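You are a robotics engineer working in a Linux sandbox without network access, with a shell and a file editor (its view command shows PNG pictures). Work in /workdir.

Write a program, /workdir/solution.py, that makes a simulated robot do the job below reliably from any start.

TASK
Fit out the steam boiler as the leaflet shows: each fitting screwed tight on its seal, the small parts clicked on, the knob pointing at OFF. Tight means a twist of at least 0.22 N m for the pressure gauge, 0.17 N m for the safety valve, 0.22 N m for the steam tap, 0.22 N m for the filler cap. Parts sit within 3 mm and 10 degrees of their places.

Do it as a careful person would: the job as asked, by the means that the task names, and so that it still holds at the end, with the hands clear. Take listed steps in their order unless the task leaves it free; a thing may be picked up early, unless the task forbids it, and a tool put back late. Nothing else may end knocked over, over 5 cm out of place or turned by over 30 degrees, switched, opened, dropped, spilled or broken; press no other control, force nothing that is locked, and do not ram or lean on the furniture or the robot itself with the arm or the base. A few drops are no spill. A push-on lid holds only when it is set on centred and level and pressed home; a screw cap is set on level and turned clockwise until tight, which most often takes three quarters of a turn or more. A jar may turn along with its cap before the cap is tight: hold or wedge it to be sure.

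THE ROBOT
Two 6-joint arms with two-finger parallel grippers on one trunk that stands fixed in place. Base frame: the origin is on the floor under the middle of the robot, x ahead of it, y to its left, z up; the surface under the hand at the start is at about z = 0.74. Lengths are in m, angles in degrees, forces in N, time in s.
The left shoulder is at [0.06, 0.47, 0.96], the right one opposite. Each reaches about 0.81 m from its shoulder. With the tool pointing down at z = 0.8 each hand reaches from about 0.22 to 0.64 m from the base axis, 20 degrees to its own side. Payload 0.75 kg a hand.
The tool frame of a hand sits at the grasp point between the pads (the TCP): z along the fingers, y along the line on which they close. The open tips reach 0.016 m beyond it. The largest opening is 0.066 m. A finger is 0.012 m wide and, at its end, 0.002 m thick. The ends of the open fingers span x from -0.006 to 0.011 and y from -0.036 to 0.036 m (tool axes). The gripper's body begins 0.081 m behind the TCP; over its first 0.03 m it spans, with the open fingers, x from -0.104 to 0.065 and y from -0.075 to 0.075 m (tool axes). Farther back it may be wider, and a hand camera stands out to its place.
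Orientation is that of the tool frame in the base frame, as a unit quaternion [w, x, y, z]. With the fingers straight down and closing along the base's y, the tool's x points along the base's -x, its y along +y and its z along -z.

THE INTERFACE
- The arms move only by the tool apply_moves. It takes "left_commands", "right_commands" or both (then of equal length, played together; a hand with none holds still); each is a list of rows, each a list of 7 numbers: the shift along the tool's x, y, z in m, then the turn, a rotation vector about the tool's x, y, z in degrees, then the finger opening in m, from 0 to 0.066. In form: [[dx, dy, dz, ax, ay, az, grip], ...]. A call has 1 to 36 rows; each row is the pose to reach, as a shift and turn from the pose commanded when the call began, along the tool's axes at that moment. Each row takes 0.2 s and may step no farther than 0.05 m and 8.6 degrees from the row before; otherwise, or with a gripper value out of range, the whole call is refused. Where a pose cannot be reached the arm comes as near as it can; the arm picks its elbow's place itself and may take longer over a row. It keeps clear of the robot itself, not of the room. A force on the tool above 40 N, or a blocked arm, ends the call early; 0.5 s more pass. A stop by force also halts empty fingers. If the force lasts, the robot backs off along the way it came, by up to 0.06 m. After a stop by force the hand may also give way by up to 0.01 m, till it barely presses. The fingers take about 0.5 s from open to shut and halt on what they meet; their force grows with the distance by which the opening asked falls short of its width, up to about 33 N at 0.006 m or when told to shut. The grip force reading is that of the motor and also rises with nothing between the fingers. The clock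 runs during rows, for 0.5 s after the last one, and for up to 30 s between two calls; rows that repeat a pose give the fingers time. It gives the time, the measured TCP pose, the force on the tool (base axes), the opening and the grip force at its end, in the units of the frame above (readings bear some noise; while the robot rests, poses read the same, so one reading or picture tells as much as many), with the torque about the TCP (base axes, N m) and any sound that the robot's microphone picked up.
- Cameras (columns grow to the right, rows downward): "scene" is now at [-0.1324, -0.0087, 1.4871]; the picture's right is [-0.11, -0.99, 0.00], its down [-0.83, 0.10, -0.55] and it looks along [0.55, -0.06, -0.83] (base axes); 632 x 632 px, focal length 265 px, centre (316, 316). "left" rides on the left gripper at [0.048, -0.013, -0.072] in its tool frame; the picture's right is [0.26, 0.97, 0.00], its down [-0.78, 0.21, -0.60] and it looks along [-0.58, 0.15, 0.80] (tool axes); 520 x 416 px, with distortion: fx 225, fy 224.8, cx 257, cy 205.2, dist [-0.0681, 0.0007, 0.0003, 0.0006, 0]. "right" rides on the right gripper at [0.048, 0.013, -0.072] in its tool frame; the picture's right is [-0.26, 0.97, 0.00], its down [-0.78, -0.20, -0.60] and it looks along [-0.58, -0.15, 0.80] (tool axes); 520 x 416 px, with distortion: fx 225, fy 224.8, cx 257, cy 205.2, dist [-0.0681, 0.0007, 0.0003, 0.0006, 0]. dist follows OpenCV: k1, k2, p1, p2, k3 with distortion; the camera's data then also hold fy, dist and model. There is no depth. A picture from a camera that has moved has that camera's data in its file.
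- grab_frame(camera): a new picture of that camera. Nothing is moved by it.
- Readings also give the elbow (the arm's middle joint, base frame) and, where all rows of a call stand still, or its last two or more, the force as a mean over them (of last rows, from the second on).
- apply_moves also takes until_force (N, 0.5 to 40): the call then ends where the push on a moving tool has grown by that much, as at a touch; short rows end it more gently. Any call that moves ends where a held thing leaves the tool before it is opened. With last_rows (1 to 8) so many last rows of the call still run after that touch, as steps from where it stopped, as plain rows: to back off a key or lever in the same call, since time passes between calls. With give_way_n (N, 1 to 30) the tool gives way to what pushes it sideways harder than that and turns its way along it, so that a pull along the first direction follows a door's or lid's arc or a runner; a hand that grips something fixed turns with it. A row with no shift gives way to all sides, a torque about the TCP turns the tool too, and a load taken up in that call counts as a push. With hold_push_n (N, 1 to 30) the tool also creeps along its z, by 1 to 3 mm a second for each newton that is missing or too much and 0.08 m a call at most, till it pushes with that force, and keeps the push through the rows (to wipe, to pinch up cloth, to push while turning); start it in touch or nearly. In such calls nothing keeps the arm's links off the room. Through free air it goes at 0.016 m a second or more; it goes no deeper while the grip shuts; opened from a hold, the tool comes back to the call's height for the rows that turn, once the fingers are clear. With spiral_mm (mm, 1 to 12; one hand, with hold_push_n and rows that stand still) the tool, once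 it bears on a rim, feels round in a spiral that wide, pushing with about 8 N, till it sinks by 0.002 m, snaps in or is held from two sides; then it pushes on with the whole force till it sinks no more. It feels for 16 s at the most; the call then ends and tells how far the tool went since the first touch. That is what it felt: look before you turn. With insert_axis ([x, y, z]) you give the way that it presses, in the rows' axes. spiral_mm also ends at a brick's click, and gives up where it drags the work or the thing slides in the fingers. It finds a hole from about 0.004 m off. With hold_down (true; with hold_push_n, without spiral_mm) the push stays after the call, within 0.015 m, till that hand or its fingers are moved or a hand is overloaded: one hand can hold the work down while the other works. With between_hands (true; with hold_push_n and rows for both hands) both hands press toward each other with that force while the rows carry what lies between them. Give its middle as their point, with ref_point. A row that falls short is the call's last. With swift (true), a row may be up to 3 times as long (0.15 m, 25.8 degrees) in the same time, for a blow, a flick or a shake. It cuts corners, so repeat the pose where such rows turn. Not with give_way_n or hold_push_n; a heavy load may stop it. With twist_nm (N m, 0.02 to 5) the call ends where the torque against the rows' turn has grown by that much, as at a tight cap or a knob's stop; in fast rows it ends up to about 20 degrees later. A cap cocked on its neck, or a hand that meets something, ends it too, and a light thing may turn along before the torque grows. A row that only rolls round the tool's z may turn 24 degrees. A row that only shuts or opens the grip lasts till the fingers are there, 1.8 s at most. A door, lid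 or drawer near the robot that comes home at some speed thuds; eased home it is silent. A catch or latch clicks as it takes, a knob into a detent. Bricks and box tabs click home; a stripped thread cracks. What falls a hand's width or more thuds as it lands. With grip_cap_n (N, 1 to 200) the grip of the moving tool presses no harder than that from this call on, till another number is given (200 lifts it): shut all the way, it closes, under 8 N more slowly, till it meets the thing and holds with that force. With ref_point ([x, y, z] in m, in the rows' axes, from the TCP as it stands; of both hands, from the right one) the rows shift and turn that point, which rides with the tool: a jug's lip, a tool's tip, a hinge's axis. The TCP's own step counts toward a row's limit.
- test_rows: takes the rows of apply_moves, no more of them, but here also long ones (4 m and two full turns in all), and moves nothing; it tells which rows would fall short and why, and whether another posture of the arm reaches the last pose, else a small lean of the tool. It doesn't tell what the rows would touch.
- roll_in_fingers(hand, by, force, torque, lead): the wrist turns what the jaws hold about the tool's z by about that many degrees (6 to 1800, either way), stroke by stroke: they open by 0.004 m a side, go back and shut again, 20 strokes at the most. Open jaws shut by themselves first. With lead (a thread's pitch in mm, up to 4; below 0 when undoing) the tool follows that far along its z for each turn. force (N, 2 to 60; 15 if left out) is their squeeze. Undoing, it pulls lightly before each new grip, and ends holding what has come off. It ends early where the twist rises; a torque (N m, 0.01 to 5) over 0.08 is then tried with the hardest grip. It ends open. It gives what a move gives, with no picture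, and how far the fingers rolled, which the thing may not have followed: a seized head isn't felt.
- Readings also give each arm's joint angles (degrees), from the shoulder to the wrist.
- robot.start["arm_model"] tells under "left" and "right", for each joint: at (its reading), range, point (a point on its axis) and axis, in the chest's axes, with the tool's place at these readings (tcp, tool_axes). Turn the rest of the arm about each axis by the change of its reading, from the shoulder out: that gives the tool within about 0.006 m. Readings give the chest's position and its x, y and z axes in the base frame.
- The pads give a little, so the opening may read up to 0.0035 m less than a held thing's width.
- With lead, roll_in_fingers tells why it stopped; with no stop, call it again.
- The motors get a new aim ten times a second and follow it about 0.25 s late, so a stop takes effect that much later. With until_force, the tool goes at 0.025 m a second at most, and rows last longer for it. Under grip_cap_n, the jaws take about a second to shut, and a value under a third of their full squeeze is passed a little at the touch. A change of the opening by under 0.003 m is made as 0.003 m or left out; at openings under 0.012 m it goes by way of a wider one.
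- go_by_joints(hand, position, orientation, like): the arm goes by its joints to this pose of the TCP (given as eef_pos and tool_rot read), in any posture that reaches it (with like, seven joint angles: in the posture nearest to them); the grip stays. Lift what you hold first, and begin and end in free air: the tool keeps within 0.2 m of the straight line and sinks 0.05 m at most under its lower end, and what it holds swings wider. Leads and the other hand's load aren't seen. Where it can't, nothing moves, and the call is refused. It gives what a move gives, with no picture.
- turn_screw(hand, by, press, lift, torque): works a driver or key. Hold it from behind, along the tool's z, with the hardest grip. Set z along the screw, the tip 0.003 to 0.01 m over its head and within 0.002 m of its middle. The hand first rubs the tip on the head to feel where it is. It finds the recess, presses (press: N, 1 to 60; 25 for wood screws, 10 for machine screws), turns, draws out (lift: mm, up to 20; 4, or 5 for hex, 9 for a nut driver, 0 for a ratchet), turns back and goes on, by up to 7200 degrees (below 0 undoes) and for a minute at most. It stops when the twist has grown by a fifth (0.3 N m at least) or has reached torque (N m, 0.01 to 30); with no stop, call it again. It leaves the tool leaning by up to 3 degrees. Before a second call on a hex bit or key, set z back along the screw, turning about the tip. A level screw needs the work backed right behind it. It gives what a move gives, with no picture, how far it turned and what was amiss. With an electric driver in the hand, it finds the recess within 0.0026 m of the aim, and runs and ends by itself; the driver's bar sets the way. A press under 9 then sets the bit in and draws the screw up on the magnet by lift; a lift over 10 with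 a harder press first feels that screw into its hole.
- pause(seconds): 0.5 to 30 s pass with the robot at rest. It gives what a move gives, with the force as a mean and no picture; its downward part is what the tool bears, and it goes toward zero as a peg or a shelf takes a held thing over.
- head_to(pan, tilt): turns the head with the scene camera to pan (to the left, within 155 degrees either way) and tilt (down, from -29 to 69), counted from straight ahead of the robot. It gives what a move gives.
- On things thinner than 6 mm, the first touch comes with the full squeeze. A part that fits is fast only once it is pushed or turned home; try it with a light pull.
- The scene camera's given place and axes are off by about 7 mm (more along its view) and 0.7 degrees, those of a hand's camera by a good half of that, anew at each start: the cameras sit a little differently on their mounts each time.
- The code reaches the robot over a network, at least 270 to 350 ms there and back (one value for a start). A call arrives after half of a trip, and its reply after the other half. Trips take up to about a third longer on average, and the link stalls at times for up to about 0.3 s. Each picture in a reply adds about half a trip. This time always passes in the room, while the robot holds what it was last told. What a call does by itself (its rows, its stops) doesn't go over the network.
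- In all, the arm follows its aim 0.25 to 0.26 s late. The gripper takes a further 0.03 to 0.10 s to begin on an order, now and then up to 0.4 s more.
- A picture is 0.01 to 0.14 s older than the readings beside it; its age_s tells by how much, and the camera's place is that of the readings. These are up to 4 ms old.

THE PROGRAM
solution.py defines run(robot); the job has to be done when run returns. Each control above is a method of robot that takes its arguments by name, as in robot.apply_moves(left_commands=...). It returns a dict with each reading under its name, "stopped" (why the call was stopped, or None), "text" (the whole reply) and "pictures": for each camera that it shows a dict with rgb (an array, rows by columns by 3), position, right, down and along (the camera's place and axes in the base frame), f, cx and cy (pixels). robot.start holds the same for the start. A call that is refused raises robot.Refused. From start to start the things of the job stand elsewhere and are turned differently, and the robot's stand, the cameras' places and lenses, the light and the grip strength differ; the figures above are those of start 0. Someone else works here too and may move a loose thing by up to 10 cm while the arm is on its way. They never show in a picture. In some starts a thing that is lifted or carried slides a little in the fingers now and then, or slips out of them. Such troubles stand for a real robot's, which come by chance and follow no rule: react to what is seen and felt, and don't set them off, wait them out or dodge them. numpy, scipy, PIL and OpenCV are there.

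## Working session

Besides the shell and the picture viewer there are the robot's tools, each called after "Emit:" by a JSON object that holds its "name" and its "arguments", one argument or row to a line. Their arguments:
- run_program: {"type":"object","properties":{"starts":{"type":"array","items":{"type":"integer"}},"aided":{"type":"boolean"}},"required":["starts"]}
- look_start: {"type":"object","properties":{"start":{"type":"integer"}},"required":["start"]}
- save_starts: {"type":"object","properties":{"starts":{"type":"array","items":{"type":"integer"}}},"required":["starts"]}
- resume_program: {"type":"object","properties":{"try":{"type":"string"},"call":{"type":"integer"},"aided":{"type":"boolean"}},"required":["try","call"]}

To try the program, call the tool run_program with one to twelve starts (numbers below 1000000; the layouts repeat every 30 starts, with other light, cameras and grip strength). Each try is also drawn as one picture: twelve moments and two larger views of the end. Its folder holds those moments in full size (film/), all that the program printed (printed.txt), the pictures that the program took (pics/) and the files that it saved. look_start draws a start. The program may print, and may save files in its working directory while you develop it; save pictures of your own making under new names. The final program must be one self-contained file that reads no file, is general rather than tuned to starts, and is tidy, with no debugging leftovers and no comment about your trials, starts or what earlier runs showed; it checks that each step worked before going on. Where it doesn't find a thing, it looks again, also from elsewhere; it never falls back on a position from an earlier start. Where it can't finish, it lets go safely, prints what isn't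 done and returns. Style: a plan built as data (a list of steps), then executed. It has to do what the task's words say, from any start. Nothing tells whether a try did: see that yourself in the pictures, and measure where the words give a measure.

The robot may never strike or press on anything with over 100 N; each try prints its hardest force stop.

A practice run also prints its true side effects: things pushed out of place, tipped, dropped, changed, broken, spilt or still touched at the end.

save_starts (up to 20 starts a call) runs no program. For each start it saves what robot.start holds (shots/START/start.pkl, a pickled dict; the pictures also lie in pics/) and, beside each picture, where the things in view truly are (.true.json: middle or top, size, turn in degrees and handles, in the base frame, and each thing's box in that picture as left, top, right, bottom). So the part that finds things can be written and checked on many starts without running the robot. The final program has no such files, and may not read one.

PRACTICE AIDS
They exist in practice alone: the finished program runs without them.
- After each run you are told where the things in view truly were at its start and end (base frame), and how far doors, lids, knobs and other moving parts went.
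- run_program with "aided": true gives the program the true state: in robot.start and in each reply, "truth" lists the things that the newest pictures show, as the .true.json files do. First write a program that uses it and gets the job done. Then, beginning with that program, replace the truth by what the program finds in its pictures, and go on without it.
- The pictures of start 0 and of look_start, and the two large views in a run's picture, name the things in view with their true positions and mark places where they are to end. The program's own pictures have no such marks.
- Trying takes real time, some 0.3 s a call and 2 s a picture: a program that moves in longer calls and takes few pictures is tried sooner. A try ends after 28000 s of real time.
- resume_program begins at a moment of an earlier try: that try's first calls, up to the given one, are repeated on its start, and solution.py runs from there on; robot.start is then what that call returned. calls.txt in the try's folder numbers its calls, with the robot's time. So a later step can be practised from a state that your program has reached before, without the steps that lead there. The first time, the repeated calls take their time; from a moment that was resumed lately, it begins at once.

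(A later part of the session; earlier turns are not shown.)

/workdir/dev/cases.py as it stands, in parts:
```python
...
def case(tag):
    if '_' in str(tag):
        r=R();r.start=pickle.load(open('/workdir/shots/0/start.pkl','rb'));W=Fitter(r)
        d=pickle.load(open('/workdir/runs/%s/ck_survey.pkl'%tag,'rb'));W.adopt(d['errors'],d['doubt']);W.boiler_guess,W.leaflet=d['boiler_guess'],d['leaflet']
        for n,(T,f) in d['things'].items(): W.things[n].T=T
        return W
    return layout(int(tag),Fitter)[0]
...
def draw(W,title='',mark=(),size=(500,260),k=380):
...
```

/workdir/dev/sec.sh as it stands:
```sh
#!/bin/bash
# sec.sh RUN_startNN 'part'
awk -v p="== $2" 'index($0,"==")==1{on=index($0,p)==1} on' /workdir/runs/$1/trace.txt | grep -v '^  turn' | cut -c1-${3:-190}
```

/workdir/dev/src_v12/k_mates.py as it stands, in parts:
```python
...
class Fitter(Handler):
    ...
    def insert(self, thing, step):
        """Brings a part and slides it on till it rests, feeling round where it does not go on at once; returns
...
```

```bash
cd /workdir/dev; cat rec.py; cat e29.py; cat e27.py; cat cases.py
```

```text
import pickle, time, traceback
np.set_printoptions(precision=2, suppress=True, linewidth=200)
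LOG=[]
class Rec:
    def __init__(s,r): s._r=r;s.start=r.start;s.Refused=r.Refused;s.last=r.start;s.truth={};LOG.append(('start',{},s._strip(r.start)))
    def _strip(s,o):
        d={k:v for k,v in o.items() if k!='pictures'}
        t=o.get('truth') or []
        if isinstance(t,dict): t=t.get('things',[])
        for a in t: s.truth[a['name']]=a
        if 'time' in o: s.time=o['time']
        d['pictures']={c:{k:v for k,v in p.items() if k!='rgb'} for c,p in o.get('pictures',{}).items()};return d
    def __getattr__(s,n):
        def f(**k):
            o=getattr(s._r,n)(**k);LOG.append((n,k,s._strip(o)));s.last=o
            if o.get('stopped') and 'left the tool' not in o['stopped'] and 'torque grew' not in o['stopped'] or 'out of reach' in o['text']: print('!!',ncalls(),(o.get('stopped') or str(extra(o)))[:90])
            return o
        return f
def extra(o): return [l for l in o['text'].split('\n') if not l.startswith(('left_','right_','chest','head pan','time','left joints allow','right joints allow'))]
def note(tag,**k): LOG.append(('note:'+tag,k,{}))
import builtins
say=builtins.print
TRACE=open('trace.txt','w')
def print(*a,**k): say(*a,**k,file=TRACE,flush=True)
def run(robot):
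    try: main(Rec(robot))
    except Exception: say(traceback.format_exc()[-1000:]);print(traceback.format_exc())
    finally: pickle.dump(LOG,open('log.pkl','wb'))
TN=lambda n:n.replace('blue stopper','blue outlet stopper').replace(' lens',' lamp lens')
def ncalls(): return sum(1 for n,_,_ in LOG if not n.startswith('note') and n!='start')+Rec.base
Rec.base=0
def save(W,tag):
    d=dict(tints=W.tints,errors=W.errors,doubt=W.doubt,boiler_guess=W.boiler_guess,leaflet=W.leaflet,call=ncalls(),truth=W.robot.truth,
        things={n:(t.T,t.fitted) for n,t in W.things.items()},arms={s:(a.aim,a.in_step,a.lean,a.grip,a.held and (a.held.name,a.grasp.index),a.in_hand) for s,a in W.arms.items()},
        first={s:(dict(rgb=v.raw,f=v.focal[0],fy=v.focal[1],cx=v.middle[0],cy=v.middle[1],dist=v.distortion),None) for s,v in W.first_views.items()})
    pickle.dump(d,open('ck_%s.pkl'%tag,'wb'));print('ck',tag,d['call'])
def load(W,path):
    d=pickle.load(open('/workdir/runs/%s/ck_%s.pkl'%tuple(path.split(':')),'rb'));W.adopt(d['errors'],d['doubt']);W.boiler_guess,W.leaflet=d['boiler_guess'],d['leaflet'];Rec.base=d['call'];W.tints=d.get('tints',W.tints)
    if hasattr(W.robot,'truth'): W.robot.truth={**d['truth'],**W.robot.truth}
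    for n,(T,f) in d['things'].items(): W.things[n].T,W.things[n].fitted=T,f
    for s,a in W.arms.items(): a.aim,a.in_step,a.lean,a.grip,h,a.in_hand=d['arms'][s];a.held=h and W.things[h[0]];a.grasp=h and W.grasp_at(a.held.holds,h[1])
    for s,(p,m) in d['first'].items(): v=W.first_views[s]=View(p,W.tints[s]);v.side,v.width,v.held,v.window=s,WIDE,None,None
import sys
VERBOSE=False;CUR=[''];MERIT=[0]
E6=np.array([1e3,1e3,1e3,1,1,1])
def hook(cls,name):
    def deco(f):
        old=getattr(cls,name);setattr(cls,name,lambda *a,**k:f(old,*a,**k))
    return deco
def tr(W,n): t=W.robot.truth.get(TN(n),{});return '%s y%s t%s'%(t.get('centre'),t.get('yaw'),t.get('tilt'))
def sounds(arm): return [l[:50] for l in extra(arm.reply) if l.strip() and 'stops so far' not in l][:2] or ''
def caller(n=3): return sys._getframe(n).f_code.co_name
@hook(Handler,'merit')
def _(old,W,th,T,v,outs,shape=None):
    m=old(W,th,T,v,outs,shape);MERIT.append(round(float(m),2));note('fit',kind=caller(),name=th.name,T=T,agree=agreement(outs),merit=m,errors=W.errors,boiler=W.boiler,side=v.side);return m
@hook(Handler,'check_hand')
def _(old,W,arm,v):
    MERIT.clear();n=arm.held.name
    try: old(W,arm,v)
    except Trouble: print('   unseen c%d w%.1f'%(ncalls(),arm.width*1e3),MERIT,tr(W,n));raise
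@hook(Handler,'take')
def _(old,W,th,g):
    print(' take %s c%d %s hold %d lean %.0f'%(th.name,ncalls(),g.arm.side,th.holds.index(g.hold),angle_between((th.T@g.tool)[:3,2],-UP)),tr(W,th.name));old(W,th,g)
    print('  held c%d w%.1f g%.0f'%(ncalls(),g.arm.width*1e3,g.arm.reply[g.arm.side+'_grasp_force']),MERIT,(gap(g.arm.in_hand@g.tool@pose(g.point),pose(g.point))*E6).round(1),tr(W,th.name))
@hook(Handler,'set_down')
def _(old,W,arm,place,**k):
    th=arm.held;old(W,arm,place,**k);print('  set c%d'%ncalls(),(th.centre*1e3).round(),'t%.0f'%angle_between(th.T[:3,2],UP),tr(W,th.name))
@hook(Handler,'sight')
def _(old,W,arm,site,rest):
    T=old(W,arm,site,rest);e=-arm.error(T,arm.in_hand[:3,3])*E6;note('sight',e=e,name=arm.held.name,in_hand=arm.in_hand)
    if e[2]<rest[2,3]*0+[s.entry-s.rest for s in FITTING if s.part==arm.held.name][0]+8: print('   sight c%d'%ncalls(),e.round(1)[:5],MERIT,tr(W,arm.held.name))
    return T
@hook(Arm,'sink')
def _(old,arm,T,p,**k):
    c=ncalls();left=old(arm,T,p,**k);who=caller()
    if who in('insert','slip_over','shove'): print('  sink c%d n%d'%(ncalls(),ncalls()-c),(-arm.error(T,p)*E6).round(1)[:5],'w%.1f F%.0f'%(arm.width*1e3,norm(arm.force)),tr(arm,CUR[0]),sounds(arm))
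    return left
@hook(Arm,'rub')
def _(old,arm,T,p):
    c=ncalls();R=old(arm,T,p);print('  rub n%d'%(ncalls()-c),(gap(R,T)[:2]*1e3).round(1));return R
@hook(Arm,'push')
def _(old,s,T,p,*a,**k):
    c=s.clicks;n=ncalls();left=old(s,T,p,*a,**k);print('  push c%d n%d left %.1f click %d'%(ncalls(),ncalls()-n,left*1e3,s.clicks-c),s.side[0],'lean %.0f'%angle_between(s.tool[:3,2],-UP),(s.error(T,p)[:2]*1e3).round(1),tr(s,CUR[0]));return left
@hook(Handler,'inspect')
def _(old,W,arm,th,site):
    T=old(W,arm,th,site);print('  seat c%d'%ncalls(),(T[:3,3]*1e3).round(1),'tilt %.1f head %.0f'%(angle_between(T[:3,2],UP),heading(T[:3,0])),tr(W,th.name));return T
@hook(Fitter,'best_stroke')
def _(old,W,th,*a):
    g,stroke=old(W,th,*a)
    if caller()!='look_over': print('  strokes c%d'%ncalls(),g.arm.side,stroke,'lean %.0f'%angle_between(g.tool[:3,2],-UP),caller())
    return g,stroke
@hook(Fitter,'swing')
def _(old,W,g,T,a,b,*r,**k):
    e=old(W,g,T,a,b,*r,**k);arm=g.arm
    if caller()=='pull_tight': print('  idle %.2f'%arm.twist(T))
    if 'twist_nm' in k: print('  turn %.0f'%(e-a),'g%.0f M %.2f'%(arm.reply[arm.side+'_grasp_force'],arm.twist(T)),tr(W,CUR[0])[15:],arm.stop[32:48] if 'tool pass' not in arm.stop else 'FORCE')
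    return e
@hook(Handler,'shove')
def _(old,W,th,sh):
    print('  shove',th.name,'c%d t%.0f'%(ncalls(),W.robot.time),(apply(th.T,th.shape.centre)*1e3).round(),'tilt %.0f'%angle_between(th.T[:3,2],UP),tr(W,th.name),'%.1f %s %s way %.0f h%.0f'%(sh.cost,sh.pusher.arm.side,'rake' if sh.pusher.width else 'tips',heading(sh.way),(apply(sh.tool,sh.pusher.end)[2]-TABLE)*1e3));old(W,th,sh)
def main(robot):
    global TRIES;TRIES=4
    simple(fresh(robot),plan=PLAN[:10])
def main(robot):
    global VERBOSE,TRIES;VERBOSE=False;TRIES=4
    simple(fresh(robot))
from lay import *
def case(tag):
    if '_' in str(tag):
        r=R();r.start=pickle.load(open('/workdir/shots/0/start.pkl','rb'));W=Fitter(r)
        d=pickle.load(open('/workdir/runs/%s/ck_survey.pkl'%tag,'rb'));W.adopt(d['errors'],d['doubt']);W.boiler_guess,W.leaflet=d['boiler_guess'],d['leaflet']
        for n,(T,f) in d['things'].items(): W.things[n].T=T
        return W
    return layout(int(tag),Fitter)[0]
COL={RED:(0,0,255),GREEN:(0,160,0),BLUE:(255,0,0),BRASS:(0,170,220),STEEL:(150,150,150),BLACK:(0,0,0),PALE:(200,120,200),WOOD:(150,200,230)}
def draw(W,title='',mark=(),size=(500,260),k=380):
    im=np.full((size[1],size[0],3),255,np.uint8)
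    f=lambda p:np.c_[size[0]/2-p[:,1]*k,size[1]-(p[:,0]-.2)*k].round().astype(np.int32)
    for b in [LEAFLET_BULK.moved(W.leaflet)]+[x.moved(W.boiler) for x in BOILER_BULKS]: cv2.polylines(im,[cv2.convexHull(f(b.surface()))],True,(90,90,90))
    for th in W.placed():
        for b in th.bulks: cv2.fillPoly(im,[cv2.convexHull(f(b.moved(th.T).surface()))],COL[th.colour])
    for n in mark: cv2.circle(im,tuple(f(W.things[n].centre[None])[0].tolist()),17,(255,0,255),1)
    for s in SIDES:
        for r in(.6,.7): cv2.circle(im,tuple(f(SHOULDER[s][None])[0].tolist()),int(r*k),(210,210,210))
    cv2.putText(im,title,(3,14),0,.42,(0,0,0),1);cv2.rectangle(im,(0,0),(size[0]-1,size[1]-1),0);return im
```

```bash
cd /workdir/dev; cat cs.py; python3 cs.py 089_start64 143-156 | cut -c1-230; python3 cs.py 089_start64 220-229 | cut -c1-230;  python3 cs.py 089_start64 286-292 | cut -c1-230
```

```text
from lib import *
run=sys.argv[1]
LOG=getlog(run);calls=[(n,k,o) for n,k,o in LOG if not n.startswith('note') and n!='start']
for rng in sys.argv[2:]:
    a,b=map(int,(rng+'-'+rng).split('-')[:2])
    for i in range(a,b+1):
        n,k,o=calls[i-1]
        if n=='grab_frame': print(i,'pic',k['camera']);continue
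        s='left' if 'left_commands' in k or k.get('hand')=='left' else 'right';rows=k.get(s+'_commands',[[0]*7])
        w,x,y,z=o[s+'_tool_rot'];T=pose(o[s+'_eef_pos'],Rotation.from_quat([x,y,z,w]).as_matrix())
        print(i,n[:2],s[0],len(rows),'p',(T[:3,3]*1e3).round(),'q',solve(s,T).round(),'F',np.round(o[s+'_contact_force']),'w%.1f/%.1f g%.0f'%(o[s+'_gripper_width']*1e3,rows[-1][6]*1e3,o[s+'_grasp_force']),(o['stopped'] or '')[8:70])
143 ap l 2 p [616.  17. 853.] q [-32.  66.  30. -35.  50.  21.] F [-23.  16.   3.] w23.8/0.0 g33 
144 ap l 2 p [616.  16. 848.] q [-32.  68.  29. -34.  50.  20.] F [-25.  18.   2.] w23.8/0.0 g33 
145 ap l 2 p [616.  16. 841.] q [-32.  67.  30. -35.  49.  20.] F [11. -3.  3.] w23.8/0.0 g33 
146 ap l 2 p [616.  17. 842.] q [-32.  67.  30. -34.  49.  20.] F [ 21. -14. -10.] w23.8/0.0 g33 
147 ap l 2 p [616.  21. 842.] q [-32.  67.  30. -34.  50.  20.] F [ 16. -11.  -9.] w23.8/0.0 g33 
148 ap l 2 p [618.  24. 846.] q [-32.  67.  30. -34.  50.  20.] F [ 33. -19.  -8.] w23.8/0.0 g33 
149 ap l 2 p [621.  29. 846.] q [-31.  67.  30. -34.  51.  20.] F [-5.  1. -8.] w23.8/0.0 g33 
150 ap l 2 p [625.  33. 849.] q [-31.  67.  29. -34.  51.  20.] F [-3.  0. -6.] w23.8/0.0 g33 
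151 ap l 2 p [628.  38. 844.] q [-30.  67.  29. -34.  51.  20.] F [ 8. -6.  3.] w23.8/0.0 g33 
152 ap l 2 p [632.  43. 843.] q [-30.  67.  29. -33.  51.  20.] F [-27.  14.   2.] w23.8/0.0 g33 
153 ap l 2 p [634.  47. 839.] q [-30.  68.  29. -33.  51.  20.] F [10. -6. -9.] w23.8/0.0 g33 
154 ap l 2 p [635.  49. 842.] q [-29.  67.  30. -33.  51.  20.] F [ 34. -20.  -7.] w23.8/0.0 g33 
155 ap l 2 p [635.  49. 843.] q [-29.  67.  30. -33.  51.  20.] F [-24.  12.  -0.] w23.8/0.0 g33 in row 2 (left hand): the force on the tool passed its limit a
156 ap l 1 p [635.  49. 843.] q [-29.  67.  30. -33.  51.  20.] F [-25.  13.  -0.] w23.8/0.0 g33 
220 ap l 2 p [623.  52. 857.] q [ -34.   62.   33.  -10.   52. -160.] F [ 22. -18.   6.] w27.3/0.0 g33 
221 ap l 2 p [624.  55. 858.] q [ -34.   62.   34.  -10.   52. -160.] F [ 23. -19.   8.] w27.3/0.0 g33 
222 ap l 2 p [626.  59. 858.] q [ -34.   61.   34.  -10.   52. -160.] F [ 7. -9.  6.] w27.4/0.0 g33 
223 ap l 2 p [626.  60. 858.] q [ -34.   61.   34.  -11.   52. -160.] F [-2. -5.  5.] w27.4/0.0 g33 
224 ap l 2 p [631.  71. 858.] q [ -33.   62.   33.  -10.   54. -160.] F [-5.  0.  6.] w27.4/0.0 g34 
225 ap l 2 p [632.  70. 858.] q [ -33.   61.   34.  -10.   53. -160.] F [ 18. -11.  10.] w27.4/0.0 g33 
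226 ap l 2 p [632.  69. 858.] q [ -33.   61.   33.  -10.   53. -160.] F [ 6. -1.  9.] w27.4/0.0 g32 
227 ap l 3 p [626.  64. 861.] q [ -33.   61.   33.   -9.   54. -160.] F [ 19. -12.  -8.] w27.4/0.0 g33 
228 ap l 2 p [624.  64. 870.] q [ -33.   60.   34.  -10.   54. -160.] F [-10.   7.  -2.] w27.4/0.0 g33 in row 2 (left hand): the force on the tool passed its limit a
229 ap l 1 p [624.  64. 870.] q [ -34.   60.   34.  -10.   55. -160.] F [-12.   7.  -2.] w27.4/0.0 g33 
286 ap l 2 p [623.  55. 856.] q [ -34.   63.   30.  -10.   55. -164.] F [12. -9. -5.] w27.4/0.0 g33 
287 ap l 2 p [628.  61. 860.] q [ -33.   63.   29.  -10.   56. -164.] F [-9.  5. -7.] w27.4/0.0 g33 
288 ap l 2 p [630.  63. 854.] q [ -33.   63.   30.  -10.   55. -164.] F [ 5. -3.  5.] w27.4/0.0 g33 
289 ap l 2 p [632.  67. 852.] q [ -33.   63.   30.  -10.   55. -164.] F [ 6. -5.  4.] w27.4/0.0 g32 
290 ap l 2 p [629.  65. 854.] q [ -33.   63.   30.  -10.   55. -164.] F [ 32. -20.  -4.] w27.4/0.0 g33 
291 ap l 2 p [626.  62. 851.] q [ -34.   63.   31.  -10.   55. -164.] F [-19.  12.  -2.] w27.4/0.0 g33 in row 2 (left hand): the force on the tool passed its limit a
292 ap l 1 p [626.  62. 851.] q [ -34.   63.   31.  -10.   55. -164.] F [-17.  11.  -2.] w27.4/0.0 g33 
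```

```bash
cd /workdir/dev; for s in 78 88; do ./sec.sh 089_start$s 'ready pressure gauge' | cut -c1-150 | grep -v '^  held\|^  set' | head -48; done; ./sec.sh 089_start72 'ready strainer' | cut -c1-150 | head -50
cat > /tmp/t.py <<'E'
import sys;sys.path.insert(0,'/workdir/dev')
from cases import *
ims=[draw(case('089_start%d'%s),str(s),[n]) for s,n in((64,'pressure gauge'),(78,'pressure gauge'),(88,'pressure gauge'),(72,'strainer'))]
cv2.imwrite('/tmp/m.png',np.vstack([np.hstack(ims[:2]),np.hstack(ims[2:])]))
E
python3 /tmp/t.py
```

```text
== ready pressure gauge t139 c54
  shove pressure gauge c54 t139 [ 648. -141.  763.] tilt 0 [0.646, -0.15, 0.762] y100.0 t0 5.7 right tips way -75 h42
  sink c74 n13 [ 0.  -1.8 -4.3 -0.   0.9] w0.0 F16 [0.646, -0.15, 0.762] y100.0 t0 
   creep c83 [0. 2. 3.] [6, 0, 1, 1, 4, 4, 3, 3, 3] F27
!! 86 stopped in row 2 (right hand): the force on the tool passed its limit at 40 N (the reading
pressure gauge, try 1: the right arm was stopped: stopped in row 2 (right hand): the force on the tool passed its limit at 40 N (the readings are from
 take safety valve c100 right hold 2 lean 46 [0.677, -0.371, 0.753] y173.0 t89
  shove pressure gauge c111 t270 [ 647. -181.  759.] tilt 61 [0.644, -0.19, 0.76] y103.0 t63 2.7 right rake way -75 h8
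  sink c139 n21 [-0.3 -0.6 -1.  -1.   1.2] w26.5 F23 [0.644, -0.19, 0.76] y103.0 t63 
!! 145 stopped in row 2 (right hand): the force on the tool passed its limit at 40 N (the reading
pressure gauge, try 2: the right arm was stopped: stopped in row 2 (right hand): the force on the tool passed its limit at 40 N (the readings are from
  shove pressure gauge c170 t370 [ 648. -207.  760.] tilt 62 [0.646, -0.218, 0.76] y85.0 t65 3.7 right tips way 15 h17
!! 171 stopped in row 11 (right hand): the force on the tool passed its limit at 40 N (the readin
pressure gauge, try 3: the right arm was stopped: stopped in row 11 (right hand): the force on the tool passed its limit at 40 N (the readings are fro
  shove pressure gauge c182 t399 [ 648. -209.  760.] tilt 64 [0.646, -0.218, 0.76] y85.0 t65 3.6 right tips way 0 h25
  sink c200 n13 [-2.  -0.5 -2.5 -0.1  2.1] w0.0 F24 [0.646, -0.218, 0.76] y85.0 t65 
   creep c206 [-1. -0.  2.] [-2, 0, 1, 1, 1, 2] F12
  shove pressure gauge c222 t463 [ 673. -209.  759.] tilt 62 [0.67, -0.218, 0.76] y152.0 t63 2.8 right tips way -30 h24
  sink c245 n18 [-1.1 -0.5 -2.5  0.2  1. ] w0.0 F9 [0.67, -0.218, 0.76] y152.0 t63 
   creep c254 [ 1.  0. -0.] [4, 1, -1, -3, 2, 4, 5, 3, 0] F15
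!! 256 stopped in row 1 (right hand): the force on the tool passed its limit at 40 N (the reading
pressure gauge, try 4: the right arm was stopped: stopped in row 1 (right hand): the force on the tool passed its limit at 40 N (the readings are from
FAILED ready pressure gauge
== ready pressure gauge t126 c53
 take safety valve c56 right hold 2 lean 45 [0.558, -0.308, 0.763] y-74.0 t89
  shove pressure gauge c68 t185 [ 630. -100.  763.] tilt 0 [0.633, -0.106, 0.762] y57.0 t0 3.5 right rake way -75 h41
  sink c86 n13 [-0.9 -0.  -1.9 -0.4  0.6] w27.4 F28 [0.633, -0.106, 0.762] y57.0 t0 
!! 89 stopped in row 2 (right hand): the force on the tool passed its limit at 40 N (the reading
pressure gauge, try 1: the right arm was stopped: stopped in row 2 (right hand): the force on the tool passed its limit at 40 N (the readings are from
!! 93 stopped in row 3 (right hand): the force on the tool passed its limit at 40 N (the reading
!! 94 stopped (right hand): the force on the tool passed its limit at 48 N (the readings are fro
pressure gauge, try 2: the right arm was stopped: stopped (right hand): the force on the tool passed its limit at 48 N (the readings are from after th
!! 95 ['right hand out of reach, approached as far as the arm can: row 9 (row 9: joint 2 at its 
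pressure gauge, try 3: no free way for the right arm
pressure gauge, try 4: the pressure gauge is nowhere to be seen
FAILED ready pressure gauge
== ready strainer t114 c49
 take strainer c49 left hold 1 lean 60 [0.581, -0.01, 0.759] y-166.0 t0
strainer, try 1: the strainer is not where it was
 take safety valve c64 right hold 2 lean 48 [0.292, -0.462, 0.753] y103.0 t89
  held c76 w23.8 g33 [0.45] [-1.9 -0.1  0.8 -8.6  5.4 10.8] [0.288, -0.466, 0.793] y-165.0 t91
  shove strainer c76 t212 [578.  -7. 759.] tilt 0 [0.581, -0.01, 0.759] y-166.0 t0 3.5 right rake way 90 h14
  sink c85 n3 [ 0.7  0.3 32.6 -0.1 -0.5] w23.8 F33 [0.581, -0.01, 0.759] y-166.0 t0 
   creep c96 [-0.  1.  1.] [25, 17, 12, 9, -5, -5, -5, -2, -2, -3, 1] F29
  set c119 [ 340. -408.  753.] t89 [0.342, -0.416, 0.753] y-177.0 t90
 take strainer c120 left hold 0 lean 52 [0.58, 0.014, 0.759] y-165.0 t0
strainer, try 2: the strainer lies otherwise than it seemed
 take safety valve c136 right hold 2 lean 46 [0.342, -0.416, 0.753] y-177.0 t90
strainer, try 3: the safety valve is not where it was
 take safety valve c160 right hold 2 lean 45 [0.342, -0.416, 0.753] y-177.0 t90
  held c176 w27.3 g33 [0.5] [-0.6 -0.1 -0.5 -0.8  4.2  1.5] [0.339, -0.419, 0.792] y180.0 t90
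  shove strainer c176 t422 [576.  18. 759.] tilt 0 [0.58, 0.014, 0.759] y-165.0 t0 2.3 right rake way 90 h11
  sink c197 n11 [-0.8 -0.9 -3.8 -0.4  0.6] w27.3 F12 [0.58, 0.014, 0.759] y-165.0 t0 
   creep c207 [ 2. -1.  2.] [-1, -1, 5, 5, -1, 0, 1, 1, 2, 2] F12
  shove strainer c218 t484 [692. -43. 757.] tilt 81 [0.578, 0.04, 0.759] y-167.0 t0 5.7 right rake way -105 h21
  sink c236 n12 [ 0.2 -0.6  0.3  7.6  6.9] w27.3 F9 [0.578, 0.04, 0.759] y-167.0 t0 
   creep c245 [ 1. -0.  1.] [1, 0, 2, -1, -1, -2, -4, -3, 1] F8
  shove strainer c261 t552 [575.  43. 759.] tilt 0 [0.578, 0.04, 0.759] y-167.0 t0 2.3 right rake way 90 h15
  sink c277 n9 [-1.2 -0.9 -2.6 -0.4  1.2] w27.3 F22 [0.578, 0.04, 0.759] y-167.0 t0 
   creep c284 [ 1. -1. -1.] [-2, 0, -8, -2, -7, -5, -1] F18
  shove strainer c302 t620 [571.  68. 759.] tilt 0 [0.575, 0.063, 0.759] y-167.0 t0 1.9 right rake way 90 h21
  sink c319 n11 [-0.5 -0.7 -2.4 -0.5  0.7] w27.3 F27 [0.575, 0.063, 0.759] y-167.0 t0 
   creep c329 [ 4. -2.  5.] [0, -5, -3, 0, 0, 3, 5, 6, 6, 5] F25
!! 331 stopped in row 3 (right hand): the force on the tool passed its limit at 40 N (the reading
strainer, try 4: the right arm was stopped: stopped in row 3 (right hand): the force on the tool passed its limit at 40 N (the readings are from after
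FAILED ready strainer
  set c343 [ 338. -408.  753.] t89 [0.336, -0.417, 0.753] y140.0 t89
END t713 cpu 118 c350 ready strainer FAILED
```

View /tmp/m.png

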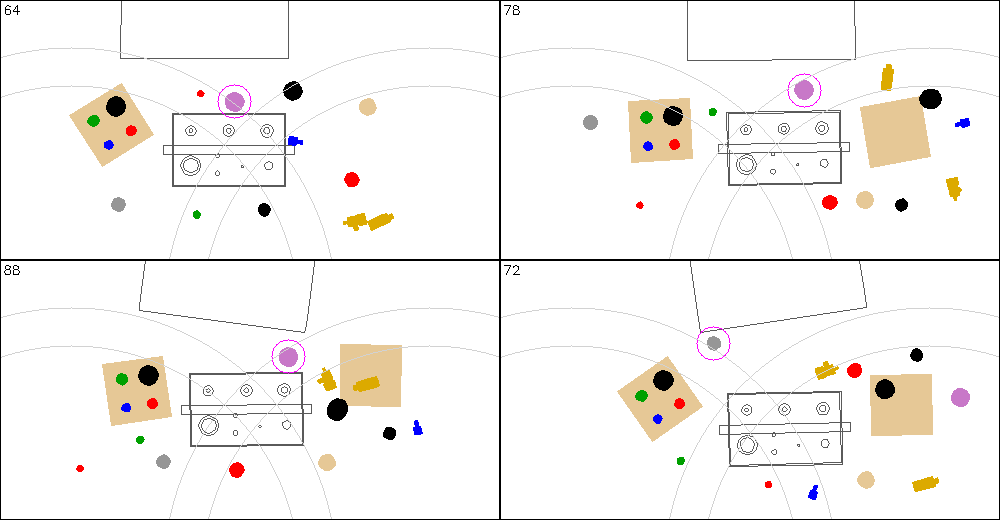

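```bash
cd /workdir/dev; python3 cs.py 089_start88 84-97 | cut -c1-130; python3 cs.py 089_start78 168-173 | cut -c1-130;  python3 cs.py 089_start64 404-416 | cut -c1-130; cat ../src/g_world.py
```

```text
84 ap r 2 p [620. -57. 851.] q [  40.   63.   32.  -17.   55. -159.] F [-10.  -8.   3.] w27.4/0.0 g33 
85 ap r 2 p [620. -57. 849.] q [  40.   63.   33.  -17.   54. -159.] F [ 0. -0.  4.] w27.4/0.0 g33 
86 ap r 2 p [619. -57. 844.] q [  40.   63.   33.  -17.   54. -159.] F [-21. -18.   2.] w27.4/0.0 g33 
87 ap r 2 p [620. -60. 844.] q [  40.   63.   32.  -16.   55. -159.] F [15. 13. -8.] w27.4/0.0 g33 
88 ap r 2 p [623. -65. 844.] q [  40.   63.   33.  -16.   55. -159.] F [27. 24. -6.] w27.4/0.0 g33 
89 ap r 2 p [623. -71. 846.] q [  39.   63.   33.  -17.   56. -159.] F [-22. -19.  -1.] w27.4/0.0 g33 in row 2 (right hand): the f
90 ap r 1 p [623. -71. 847.] q [  39.   63.   33.  -17.   56. -159.] F [-22. -19.  -2.] w27.4/0.0 g33 
91 ap r 12 p [620. -71. 872.] q [  39.   62.   29.  -15.   62. -162.] F [-3. -2. -8.] w27.4/0.0 g33 
92 go r 1 p [620. -72. 874.] q [  39.   62.   29.  -15.   62. -161.] F [-0.  0. -1.] w27.4/0.0 g33 
93 ap r 31 p [626. -88. 881.] q [  37.   60.   32.  -13.   61. -162.] F [-21. -16.  -1.] w27.4/0.0 g33 in row 3 (right hand): the 
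94 go r 1 p [ 636. -123.  873.] q [  33.   57.   37.   -9.   60. -162.] F [-25. -13.  -2.] w27.4/0.0 g33 (right hand): the force o
95 ap r 9 p [626. -87. 830.] q [  38.   68.   23.  -14.   65. -163.] F [ -3. -11.  16.] w23.7/0.0 g33 
96 ap r 12 p [610. -82. 842.] q [  39.   67.   23.  -13.   69. -164.] F [ -4. -11.  -6.] w23.9/0.0 g33 
97 go r 1 p [610. -81. 842.] q [  39.   66.   24.  -14.   68. -164.] F [ 3.  2. -2.] w23.7/0.0 g33 
168 pic right
169 ap r 13 p [ 361. -356.  856.] q [ 21.   4. 128.   0.  43. -62.] F [13.  4. -3.] w66.0/66.0 g0 
170 pic right
171 ap r 11 p [ 567. -247.  860.] q [ 12.  46.  64.  36.  73. -69.] F [-2. -1. -0.] w0.0/0.0 g0 in row 11 (right hand): the force 
172 ap r 1 p [ 567. -247.  860.] q [ 12.  46.  64.  36.  73. -69.] F [-4. -3.  0.] w0.0/0.0 g0 
173 ap r 2 p [ 565. -247.  862.] q [ 12.  46.  63.  36.  74. -69.] F [-19.  -4.   0.] w41.1/41.0 g0 
404 ap l 2 p [652. 106. 822.] q [-34.  66.  30.  10.  54. -37.] F [-10.   6.   3.] w27.4/0.0 g32 
405 ap l 2 p [657. 109. 821.] q [-34.  66.  31.  10.  53. -37.] F [-28.  19.   2.] w27.4/0.0 g33 
406 ap l 2 p [656. 107. 827.] q [-34.  66.  31.  10.  54. -37.] F [-27.  18.   1.] w27.4/0.0 g33 in row 2 (left hand): the force o
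407 ap l 1 p [656. 107. 827.] q [-34.  66.  31.  10.  54. -37.] F [ 4. -3.  2.] w27.4/0.0 g33 
408 ap l 12 p [653. 109. 850.] q [-34.  65.  27.  10.  59. -36.] F [ -1.   1. -10.] w27.4/0.0 g33 
409 go l 1 p [652. 110. 847.] q [-34.  65.  27.  10.  59. -36.] F [-10.   6.  -5.] w27.4/0.0 g33 
410 ap l 25 p [650. 112. 867.] q [-34.  63.  27.   9.  61. -36.] F [-3.  2.  4.] w27.4/0.0 g33 in row 3 (left hand): the force on 
411 go l 1 p [639. 134. 853.] q [-31.  61.  32.   5.  64. -39.] F [-22.  13.  -0.] w27.4/0.0 g33 (left hand): the force on the too
412 ap l 6 p [646. 118. 820.] q [-33.  69.  23.   8.  64. -36.] F [-10.   7.  11.] w27.4/0.0 g33 
413 ap l 11 p [645. 119. 821.] q [-33.  69.  23.   8.  64. -36.] F [ 6. -5. -1.] w27.4/0.0 g33 in row 2 (left hand): the force on 
414 go l 1 p [641. 122. 855.] q [-33.  66.  23.   8.  68. -36.] F [ 25. -17.  -4.] w27.4/0.0 g33 
415 ap l 4 p [642. 120. 871.] q [-33.  63.  26.   7.  67. -36.] F [ 30. -22.  -2.] w27.4/0.0 g33 
416 ap l 36 p [451. 316. 960.] q [ -1.  12. 108. -54.  68. -65.] F [3. 0. 5.] w27.4/0.0 g33 


# ---------------------------------------------------------------------------- what is known of the scene

# The unknowns of the calibration, with their usual sizes: for each arm its joint offsets, its camera's
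# mount and its footing; then the height and tilt of the robot's stand, and the boiler's shift and turn.
ARM_DOUBT = [1.0, 0.6, 0.6, 3.0, 2.0, 3.5] + [3.5 * MM] * 3 + [0.35] * 3 + [1.5 * MM] * 3 + [0.15] * 2
DOUBT = np.diag(ARM_DOUBT * 2 + [2 * MM, 0.3, 0.3, 0.012, 0.012, 1.2]) ** 2
OWN = {'left': slice(0, 17), 'right': slice(17, 34)}
CELL = 0.004
FAINT, LIKELY, SURE = 0.26, 0.38, 0.72
GRID = np.stack(np.meshgrid(np.arange(0.235, 0.83, CELL), np.arange(-0.66, 0.66, CELL), indexing='ij'), -1)


def from_above(side, point, tilt=0.0, azimuth=0.0, roll=0.0):
    """A tool pose pointing down at a point, leaning outward from the shoulder or by an azimuth from that."""
    outward = heading(np.asarray(point) - SHOULDER[side])
    return shift(*np.moveaxis(point, -1, 0)) @ rot('z', outward + azimuth) @ rot('y', 180 - tilt) @ rot('z', roll)


def on_peg(thing, T, tilt=25):
    return thing.is_ring and tilt_of(T) < tilt and abs(T[2, 3] - TABLE - PEG_SEAT - MM) < 0.006


def leaning(ring):
    """The pose, from its seat, of a ring that leans on its peg with the far edge on the board."""
    return shift(0, -0.008, 0) @ rot('x', np.degrees(np.arcsin(min(0.0127 / ring.radius, 0.92))))


class World:
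    """The arms' true joint angles, the boiler's place and the things' places, all worked out from pictures."""

    def __init__(self, robot):
        self.robot = robot
        self.arms = {}
        self.arms.update({side: Arm(robot, side, self.arms) for side in SIDES})
        self.things = make_things()
        self.rng = np.random.default_rng(0)
        self.errors, self.doubt = np.zeros(len(DOUBT)), DOUBT
        self.first_views, self.last_views, self.tints = {}, {}, dict.fromkeys(SIDES, 1.0)
        self.boiler_guess = self.leaflet = self.last_taken = None
        self.dragged = np.zeros(3)  # how far prying has shifted the seal board

    # The calibration

    def mount(self, side, errors):
        return nudge(nominal_mount(side), errors[..., OWN[side]][..., 6:12])

    def stand(self, side, errors):
        zero = 0 * errors[..., :1]
        footing = nudge(np.eye(4), np.concatenate([errors[..., OWN[side]][..., 12:], zero], -1), SHOULDER[side])
        whole = np.concatenate([zero, zero, errors[..., 34:37], zero], -1)
        return nudge(np.eye(4), whole, np.array([0.45, 0, TABLE])) @ footing

    def camera(self, view, errors=None):
        errors = self.errors if errors is None else errors
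        tool = forward(view.side, view.read + errors[..., OWN[view.side]][..., :6])
        return self.stand(view.side, errors) @ tool @ self.mount(view.side, errors)

    def boiler_at(self, errors):
        return shift(errors[..., 37], errors[..., 38]) @ self.boiler_guess @ rot('z', errors[..., 39])

    @property
    def boiler(self):
        return self.boiler_at(self.errors)

    def adopt(self, errors, doubt):
        self.errors, self.doubt = errors, doubt
        for side, arm in self.arms.items():
            arm.offset, arm.mount, arm.stand = errors[OWN[side]][:6], self.mount(side, errors), self.stand(side, errors)

    def calibrate(self, targets, search_with=(), least=0.25):
        """Updates the calibration from (view, shape, place, others), if the pictures bear the fit out."""
        targets = [(view, shape, lambda x, place=place: place(self.errors + x), others)
                   for view, shape, place, others in targets]
        start, reaches = None, (3, 2, 2)
        if search_with:
            backdrops = [Backdrop(view, others) for view, _, _, others in targets]
            seeds = self.rng.multivariate_normal(0 * self.errors, 0.6 * self.doubt, 500)
            start, _ = search(lambda x: np.mean([backdrop.overlap(shape, target[2](x)) for backdrop, target, shapes
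                                                 in zip(backdrops, targets, search_with) for shape in shapes], 0),
                              0.3 * self.doubt, seeds, rounds=10)
            reaches = (9, 7, 5, 4, 3, 2, 2)
        x, doubt, outlines = fit(targets, self.doubt, start, reaches)
        trusted = bool(agreement(outlines) > least and sum(outline.support for outline in outlines) > 40)
        if trusted:
            self.adopt(self.errors + x, doubt)
        return trusted

    def finger_targets(self, view):
        return [(view, finger, lambda errors, s=s: inverse(self.mount(view.side, errors)) @ shift(y=s * view.width / 2),
                 self.hand_bodies(view)[2:]) for finger, s in zip(FINGER, (1, -1))]

    def boiler_target(self, view):
        others = [body for body in self.bodies(view) if body[0] is not BOILER]
        return view, BOILER, lambda errors: inverse(self.camera(view, errors)) @ self.boiler_at(errors), others

    def calibrate_mount(self, view):
        """Fits the camera's mount to the open fingers in its picture."""
        self.first_views[view.side] = view
        self.calibrate(self.finger_targets(view), [[finger] for finger in FINGER])

    def calibrate_on_boiler(self, view, searching=False):
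        view.shows_boiler = self.calibrate([self.boiler_target(view)], [[BOILER, BOILER_MARKS]] * searching)
        return view.shows_boiler

    def calibrate_afresh(self, views):
        """Solves for the whole calibration from all these views at once."""
        targets = [self.boiler_target(view) for view in views if view.shows_boiler]
        targets += [target for view in views for target in self.finger_targets(view)]
        errors, doubt, _ = fit(targets, DOUBT, self.errors, (4, 3, 2, 2))
        self.adopt(errors, doubt)

    def calibrate_colours(self, views):
        """Takes a camera's colour cast from the boiler's grey top in its views."""
        top, colours = apply(self.boiler, np.mgrid[-0.08:0.09:0.01, -0.14:0.14:0.01, :1].reshape(3, -1).T), []
        for view in views:
            rays = unit(apply(inverse(self.camera(view)), top))
            pixels = view.project(rays)
            colours.append(view.raw[view.cells(pixels[view.contains(pixels) & (cast(self.bodies(view), rays)[1] == GREY)])])
        red, _, blue = np.median(np.vstack(colours), 0)
        self.tints[views[0].side] = np.clip(red / blue / BOILER_TINT, 0.75, 1.33)
        for view in views:
            view.balance(self.tints[view.side])

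    def find_fixtures(self, picture):
        """A first place for the boiler, and the leaflet's, from a picture of the head camera."""
        view = View(picture)
        back = inverse(pose(picture['position'], np.array([picture['right'], picture['down'], picture['along']]).T))
        backdrop = Backdrop(view, [])

        def place(x, height):
            return shift(x[..., 0], x[..., 1], height + x[..., 2]) @ rot('z', x[..., 3])

        def locate(shapes, xs, ys, height, turn_doubt):
            seeds = np.array([(x, y, 0, 0) for x in xs for y in ys])
            doubt = np.diag([0.008, 0.008, 0.005, turn_doubt]) ** 2
            x, score = search(lambda x: np.mean([backdrop.overlap(shape, back @ place(x, height))
                                                 for shape in shapes], 0), doubt, seeds)
            x += fit([(view, shapes[0], lambda dx: back @ place(x + dx, height), [])], doubt)[0]
            return place(x * [1, 1, 0, 1], height), score

        across = np.arange(-0.2, 0.21, 0.012)
        boiler, score = locate([BOILER, BOILER_MARKS], np.arange(0.36, 0.61, 0.012), across, TABLE + BOILER_HEIGHT, 1)
        self.boiler_guess = pose(boiler[:3, 3])
        self.leaflet = locate([LEAFLET], np.arange(0.64, 0.79, 0.02), across[::2], TABLE, 4)[0]
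        return score > 0.05

    # What stands where

    def placed(self, without=()):
        held = [arm.held for arm in self.arms.values()]
        return [thing for thing in self.things.values()
                if thing.T is not None and thing not in without and thing not in held]

    def bulks(self, without=()):
        bulks = ROOM_BULKS + [LEAFLET_BULK.moved(self.leaflet)] + [bulk.moved(self.boiler) for bulk in BOILER_BULKS]
        return bulks + [bulk.moved(thing.T) for thing in self.placed(without) for bulk in thing.bulks]

    def hand_bodies(self, view, without=()):
        back = inverse(self.arms[view.side].mount)
        load = [] if view.held is None or view.held in without else [(view.held.shape, back @ view.in_hand)]
        return [(shape, back @ shift(y=s * view.width / 2)) for pair in (FINGER, KNUCKLE)
                for shape, s in zip(pair, (1, -1))] + load

    def bodies(self, view, without=()):
        """All known bodies in the frame of a view's camera."""
        back = inverse(self.camera(view))
        standing = [(shape, self.boiler) for shape in (BOILER, BOILER_FOOT, OFF_TABLE)] + [(LEAFLET, self.leaflet)]
        standing += [(thing.shape, thing.T) for thing in self.placed(without)]
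        return self.hand_bodies(view, without) + [(shape, back @ T) for shape, T in standing]

    def floor(self, xy):
        """The height of what a thing would rest on at these places."""
        supports = [bulk.moved(self.boiler) for bulk in BOILER_BULKS]
        supports += [bulk.moved(thing.T) for thing in self.placed() if thing.colour == WOOD for bulk in thing.bulks]
        height = np.full(xy.shape[:-1], TABLE)
        for bulk in supports:
            inside = bulk.distance(np.concatenate([xy, np.full(height.shape + (1,), bulk.T[2, 3])], -1)) < 0
            height = np.maximum(height, inside * (bulk.T[2, 3] + bulk.half[2]))
        return height

    # Looking

    def look(self, arm):
        view = View(self.robot.grab_frame(camera=arm.side)['pictures'][arm.side], self.tints[arm.side])
        view.side, view.read, view.width = arm.side, arm.read, arm.width
        view.held, view.in_hand, view.window = arm.held, arm.in_hand, None
        self.last_views[arm.side] = view
        return view

    def sharpness(self, view, camera, points, distance):
        """From 0 to 1, how well a view from that pose would show each point, past the open or loaded fingers."""
        view = self.first_views[view.side] if view.held is None else view
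        if view.window is None:
            clear = np.isinf(Backdrop(view, self.hand_bodies(view)).distance)
            view.window = cv2.erode(clear.astype(np.uint8), np.ones((7, 7) if view.held is None else (3, 3))) > 0
        local = apply(inverse(camera), points)
        pixels, far = view.project(local), norm(local, axis=1)
        shows = view.contains(pixels, 20) & (local[:, 2] > 0.6 * far) & view.window[view.cells(pixels, 4)]
        rays = unit(points - camera[:3, 3])
        for solid, T in ((BOILER_BOX, self.boiler), (LEAFLET.solids[0], self.leaflet)):
            shows &= solid.hit(apply(inverse(T), camera[:3, 3]), rays @ T[:3, :3]) > far
        return shows * np.minimum(1, (distance / far) ** 2) * ramp(-rays[:, 2], 0.2, 0.65)

    def coverage(self, views, points, distance):
        return sum(self.sharpness(view, self.camera(view), points, distance) for view in views)

    def balls(self, arm):
        balls = hand_balls(max(arm.grip, arm.width))
        return balls if arm.held is None else np.vstack([balls, arm.held.surface(arm.in_hand) + [0, 0, 0, 0.002]])

    def vantage(self, arm, points, worth, distance, bulks, unlike=()):
        """How much of what is worth seeing a hand's camera can show, and from which joint angles;
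        postures like those of the given views count less."""
        count, uniform = 2000, self.rng.uniform
        back = uniform(0.7, 1.25, count) * distance - 0.075
        tools = from_above(arm.side, points[self.rng.choice(len(points), count, p=worth / worth.sum())],
                           uniform(0, 55, count), uniform(-130, 130, count), uniform(-180, 180, count)) \
            @ shift(uniform(-0.05, 0.4, count) * back - 0.01, 0, -back)
        q = arm.joints_for(tools)
        usable = np.flatnonzero((slack(q) > 2) & (q[:, 2] > 48) & (tools[:, 1, 3] * SIGN[arm.side] > -0.15))[:250]
        if len(usable):
            usable = usable[clearance(tools[usable], self.balls(arm), bulks) > 0.022][:110]
        like = (self.first_views if arm.held is None else self.last_views)[arm.side]
        gains = np.array([worth @ self.sharpness(like, tools[i] @ arm.mount, points, distance) for i in usable])
        gains /= 1 + np.abs(q[usable] - arm.q).max(1) / 700
        for view in unlike:
            gains *= ramp(norm((q[usable] - view.read) * [2, 1.5, 1.5, 1, 1, 0.7], axis=1), 10, 130)
        return (gains.max(), q[usable[gains.argmax()]]) if len(gains) else (0.0, None)

    # Finding things

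    def refine(self, thing, T, views, doubt, shape=None, reaches=(6, 5, 4, 3, 2, 2)):
        """The pose near T at which the thing's outline lies on the pictures' edges, and how well it does."""
        shape, centre = shape or thing.shape, thing.middle
        scenes = [(view, inverse(self.camera(view)), self.bodies(view, [thing])) for view in views]
        x, _, outlines = fit([(view, shape, lambda x, back=back: back @ vary(T, centre, x), others)
                              for view, back, others in scenes], np.diag(doubt) ** 2, reaches=reaches)
        return vary(T, centre, x), outlines

    def best_spin(self, thing, T, views, shape):
        """T turned about its axis to where a spout, a mark or a corner shows."""
        spins = T @ rot('z', np.arange(0, thing.period or 1, 90 if thing.colour == WOOD else 15))
        lowest = np.array([thing.lowest(spin) for spin in spins])
        spins = spins[lowest > lowest.max() - 0.003]
        scenes = [(view, inverse(self.camera(view)), self.bodies(view, [thing])) for view in views]
        return T if len(spins) == 1 else max(spins, key=lambda spin: sum(
            Outline(view, shape, back @ spin, others, 3).support for view, back, others in scenes))

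    def floors(self, xy, radius):
        """The heights of the ground at a place and all round it."""
        return self.floor(xy + radius * np.vstack([(0, 0), rot('z', AZIMUTHS)[:, :2, 0]]))

    def peg_seats(self, thing):
        board = self.things['seal board']
        return [board.T @ PEG_SEATS[thing.name]] if thing.is_ring and board.T is not None else []

    def uneven(self, thing, T):
        return thing.colour != WOOD and not on_peg(thing, T, 8) \
            and np.ptp(self.floors(apply(T, thing.middle)[:2], thing.shape.radius)) > 0.003

    def rest_doubt(self, thing, T, spread, swing):
        """How far a resting thing may be from T, in the order of vary(); on level ground its tilt is known."""
        uneven, lying = self.uneven(thing, T), abs(T[2, 2]) < 0.8
        tipping = 8 if thing.is_ring and (uneven or tilt_of(T) > 8) else 4 if uneven else 2 if lying else 0.3
        return np.array([spread, spread, (4 if uneven else 2) * MM, tipping, tipping, swing if lying else 0.1, 10])

    def grounded(self, thing, T, rest):
        """T on the peg that it is close to, at the height of a resting pose if the ground is even, or else over it."""
        if on_peg(thing, T, 8):
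            return next((seat for seat in self.peg_seats(thing) if norm(gap(seat, T)[:3]) < 0.01), T)
        if self.uneven(thing, T):
            foot = min(apply(T, thing.shape.corners), key=lambda corner: corner[2])
            return above(T, max(0, self.floors(foot[:2], 0.006).min() - foot[2]))
        return above(T, apply(rest, thing.middle)[2] - apply(T, thing.middle)[2])

    def sightings(self, thing, colour, backdrops):
        """The places where most views show a patch of one of the thing's colours."""
        height = apply(thing.resting(thing.tilts[0], 0, 0, 0), thing.patch(colour))[2]
        points = np.dstack([GRID, self.floor(GRID) + height])
        seen = weight = 0
        for backdrop in backdrops:
            local = apply(inverse(self.camera(backdrop.view)), points)
            shows, likeness = backdrop.evidence(local, colour)
            shows = (shows == 1) / (norm(local, axis=-1) ** 2 + 0.05) * 0.1
            seen, weight = seen + shows * likeness, weight + shows
        size = 0.4 * thing.shape.radius / CELL
        near, wide = (cv2.GaussianBlur(seen / (weight + 0.15), (0, 0), size * k) for k in (1, 2.5))
        response = near - 0.7 * wide
        peaks = (response == cv2.dilate(response, np.ones((2 * int(2 * size) + 3,) * 2))) & (response > 0.06)
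        return GRID[peaks][np.argsort(-response[peaks])[:4]]

    def try_at(self, thing, T, backdrops, pivot=None, part=None):
        """The merit of the best pose for the thing resting about as at T, turned anyhow round a pivot, and that pose."""
        shape, tilt = thing.whole, tilt_of(T)
        probes = apply(T, shape.centre) + 0.6 * shape.radius * np.vstack([np.eye(3), -np.eye(3)[:2]])
        shown = [self.coverage([backdrop.view], probes, 0.1).mean() for backdrop in backdrops]
        backdrops = [backdrops[i] for i in np.argsort(shown)[::-1][:3] if shown[i] > 0.15 * max(shown)]
        if not backdrops:
            return 0.0, None
        views, lying = [backdrop.view for backdrop in backdrops], 20 < tilt < 160
        pivot = thing.middle if pivot is None else pivot
        backs = [inverse(self.camera(view)) for view in views]

        def overlap(poses):
            return np.mean([backdrop.overlap(part or shape, back @ poses) for backdrop, back in zip(backdrops, backs)], 0)

        yaws, spins = range(0, 360 if lying else 1, 20), range(0, thing.period or 1, 90 if lying else 15)
        seeds = np.array([(0, 0, 0, 0, 0, yaw, spin) for yaw in yaws for spin in spins], float)
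        doubt = self.rest_doubt(thing, T, 0.002 + 0.12 * shape.radius, 12)
        x, score = search(lambda x: overlap(vary(T, pivot, x)), np.diag(doubt) ** 2, seeds)
        best = (0.0, None)
        for flip in (0, 180)[:1 + lying]:
            if score > 0.1 and best[0] < SURE:
                found, _ = self.refine(thing, vary(T, pivot, x + flip * np.eye(7)[5]), views, doubt, shape, (6, 4))
                found = self.best_spin(thing, found, views, shape)
                found, outlines = self.refine(thing, found, views, doubt, shape, (4, 3, 2))
                merit = agreement(outlines) + 0.3 * overlap(found[None])[0] - thing.habit * (abs(tilt - thing.tilts[0]) > 20)
                best = max(best, (merit, self.grounded(thing, found, T)), key=lambda claim: claim[0])
        return best

    def claim(self, thing, backdrops):
        """The merit of the thing's likeliest pose in these views, and that pose."""
        pegs, best = self.peg_seats(thing), (0.0, None)
        starts = [(T, thing.middle) for T in pegs + thing.haunts + thing.expected + [above(T, 3 * MM) @ rot('y', 21) for T in pegs]]
        starts += [(T @ leaning(thing), inverse(leaning(thing))[:3, 3]) for T in pegs]
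        for colour, part in thing.clues.items():
            places, patch = self.sightings(thing, colour, backdrops), thing.patch(colour)
            for tilt in thing.tilts:
                beside = apply(thing.resting(tilt, 0, 0, 0), patch)[:2]
                starts += [(thing.resting(tilt, *xy - beside, self.floor(xy)), patch, part) for xy in places]
            starts += [(thing.resting(lean, *xy, floor), patch) for xy in places if thing.is_ring
                       for floor in np.unique(self.floors(xy, thing.radius))[:2] for lean in (28, 55, 85)]
        for T, *how in starts:
            if best[0] < SURE:
                best = max(best, self.try_at(thing, T, backdrops, *how), key=lambda found: found[0])
        return best

    def identify(self, views):
        """Places the things that are not yet placed: the wooden ones in turn, then whichever shows best."""
        missing = [thing for thing in self.things.values() if thing.T is None]
        for group in [[t] for t in missing if t.colour == WOOD] + [[t for t in missing if t.colour != WOOD]]:
            claims = {}
            while group:
                if len(claims) < len(group):
                    backdrops = [Backdrop(view, self.bodies(view)) for view in views]
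                    claims.update({thing: self.claim(thing, backdrops) for thing in group if thing not in claims})
                winner = max(group, key=lambda thing: claims[thing][0])
                if claims[winner][0] < LIKELY:
                    break
                winner.T = claims.pop(winner)[1]
                group.remove(winner)
                claims = {thing: (merit, T) for thing, (merit, T) in claims.items() if T is None or norm(
                    apply(T, thing.middle) - winner.centre) > 0.7 * (thing.shape.radius + winner.shape.radius)}

    def follow_board(self, views):
        """Follows the seal board, which shifts at a touch, and the rings that still sit on its pegs."""
        board, riders = self.things['seal board'], [thing for thing in self.placed() if on_peg(thing, thing.T, 8)]
        if board.T is None or self.coverage(views, board.centre[None], 0.2)[0] < 0.5:
            return
        riders = [ring for ring in riders if norm(gap(ring.T, self.peg_seats(ring)[0])[:3]) < 0.015]
        for ring in riders:
            ring.T = None
        board.whole = laden(board, riders)
        merit, T = self.try_at(board, board.T, [Backdrop(view, self.bodies(view, [board])) for view in views])
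        if merit > LIKELY and abs(gap(T, board.T)[5]) < 40:
            board.T = T
        for ring in riders:
            ring.T = self.peg_seats(ring)[0]

    def review(self, views):
        """Places anew whatever these views show not to be where it was, and what is missing."""
        self.follow_board(views)
        gone = {}
        for thing in self.placed():
            if not thing.fitted and self.coverage(views, thing.centre[None], 0.2)[0] > 0.9:
                backdrops = [Backdrop(view, self.bodies(view, [thing])) for view in views]
                if self.try_at(thing, thing.T, backdrops)[0] < LIKELY:
                    gone[thing], thing.T = thing.T, None
        self.identify(views)
        for thing, T in gone.items():
            thing.T = T if thing.T is None else thing.T
```

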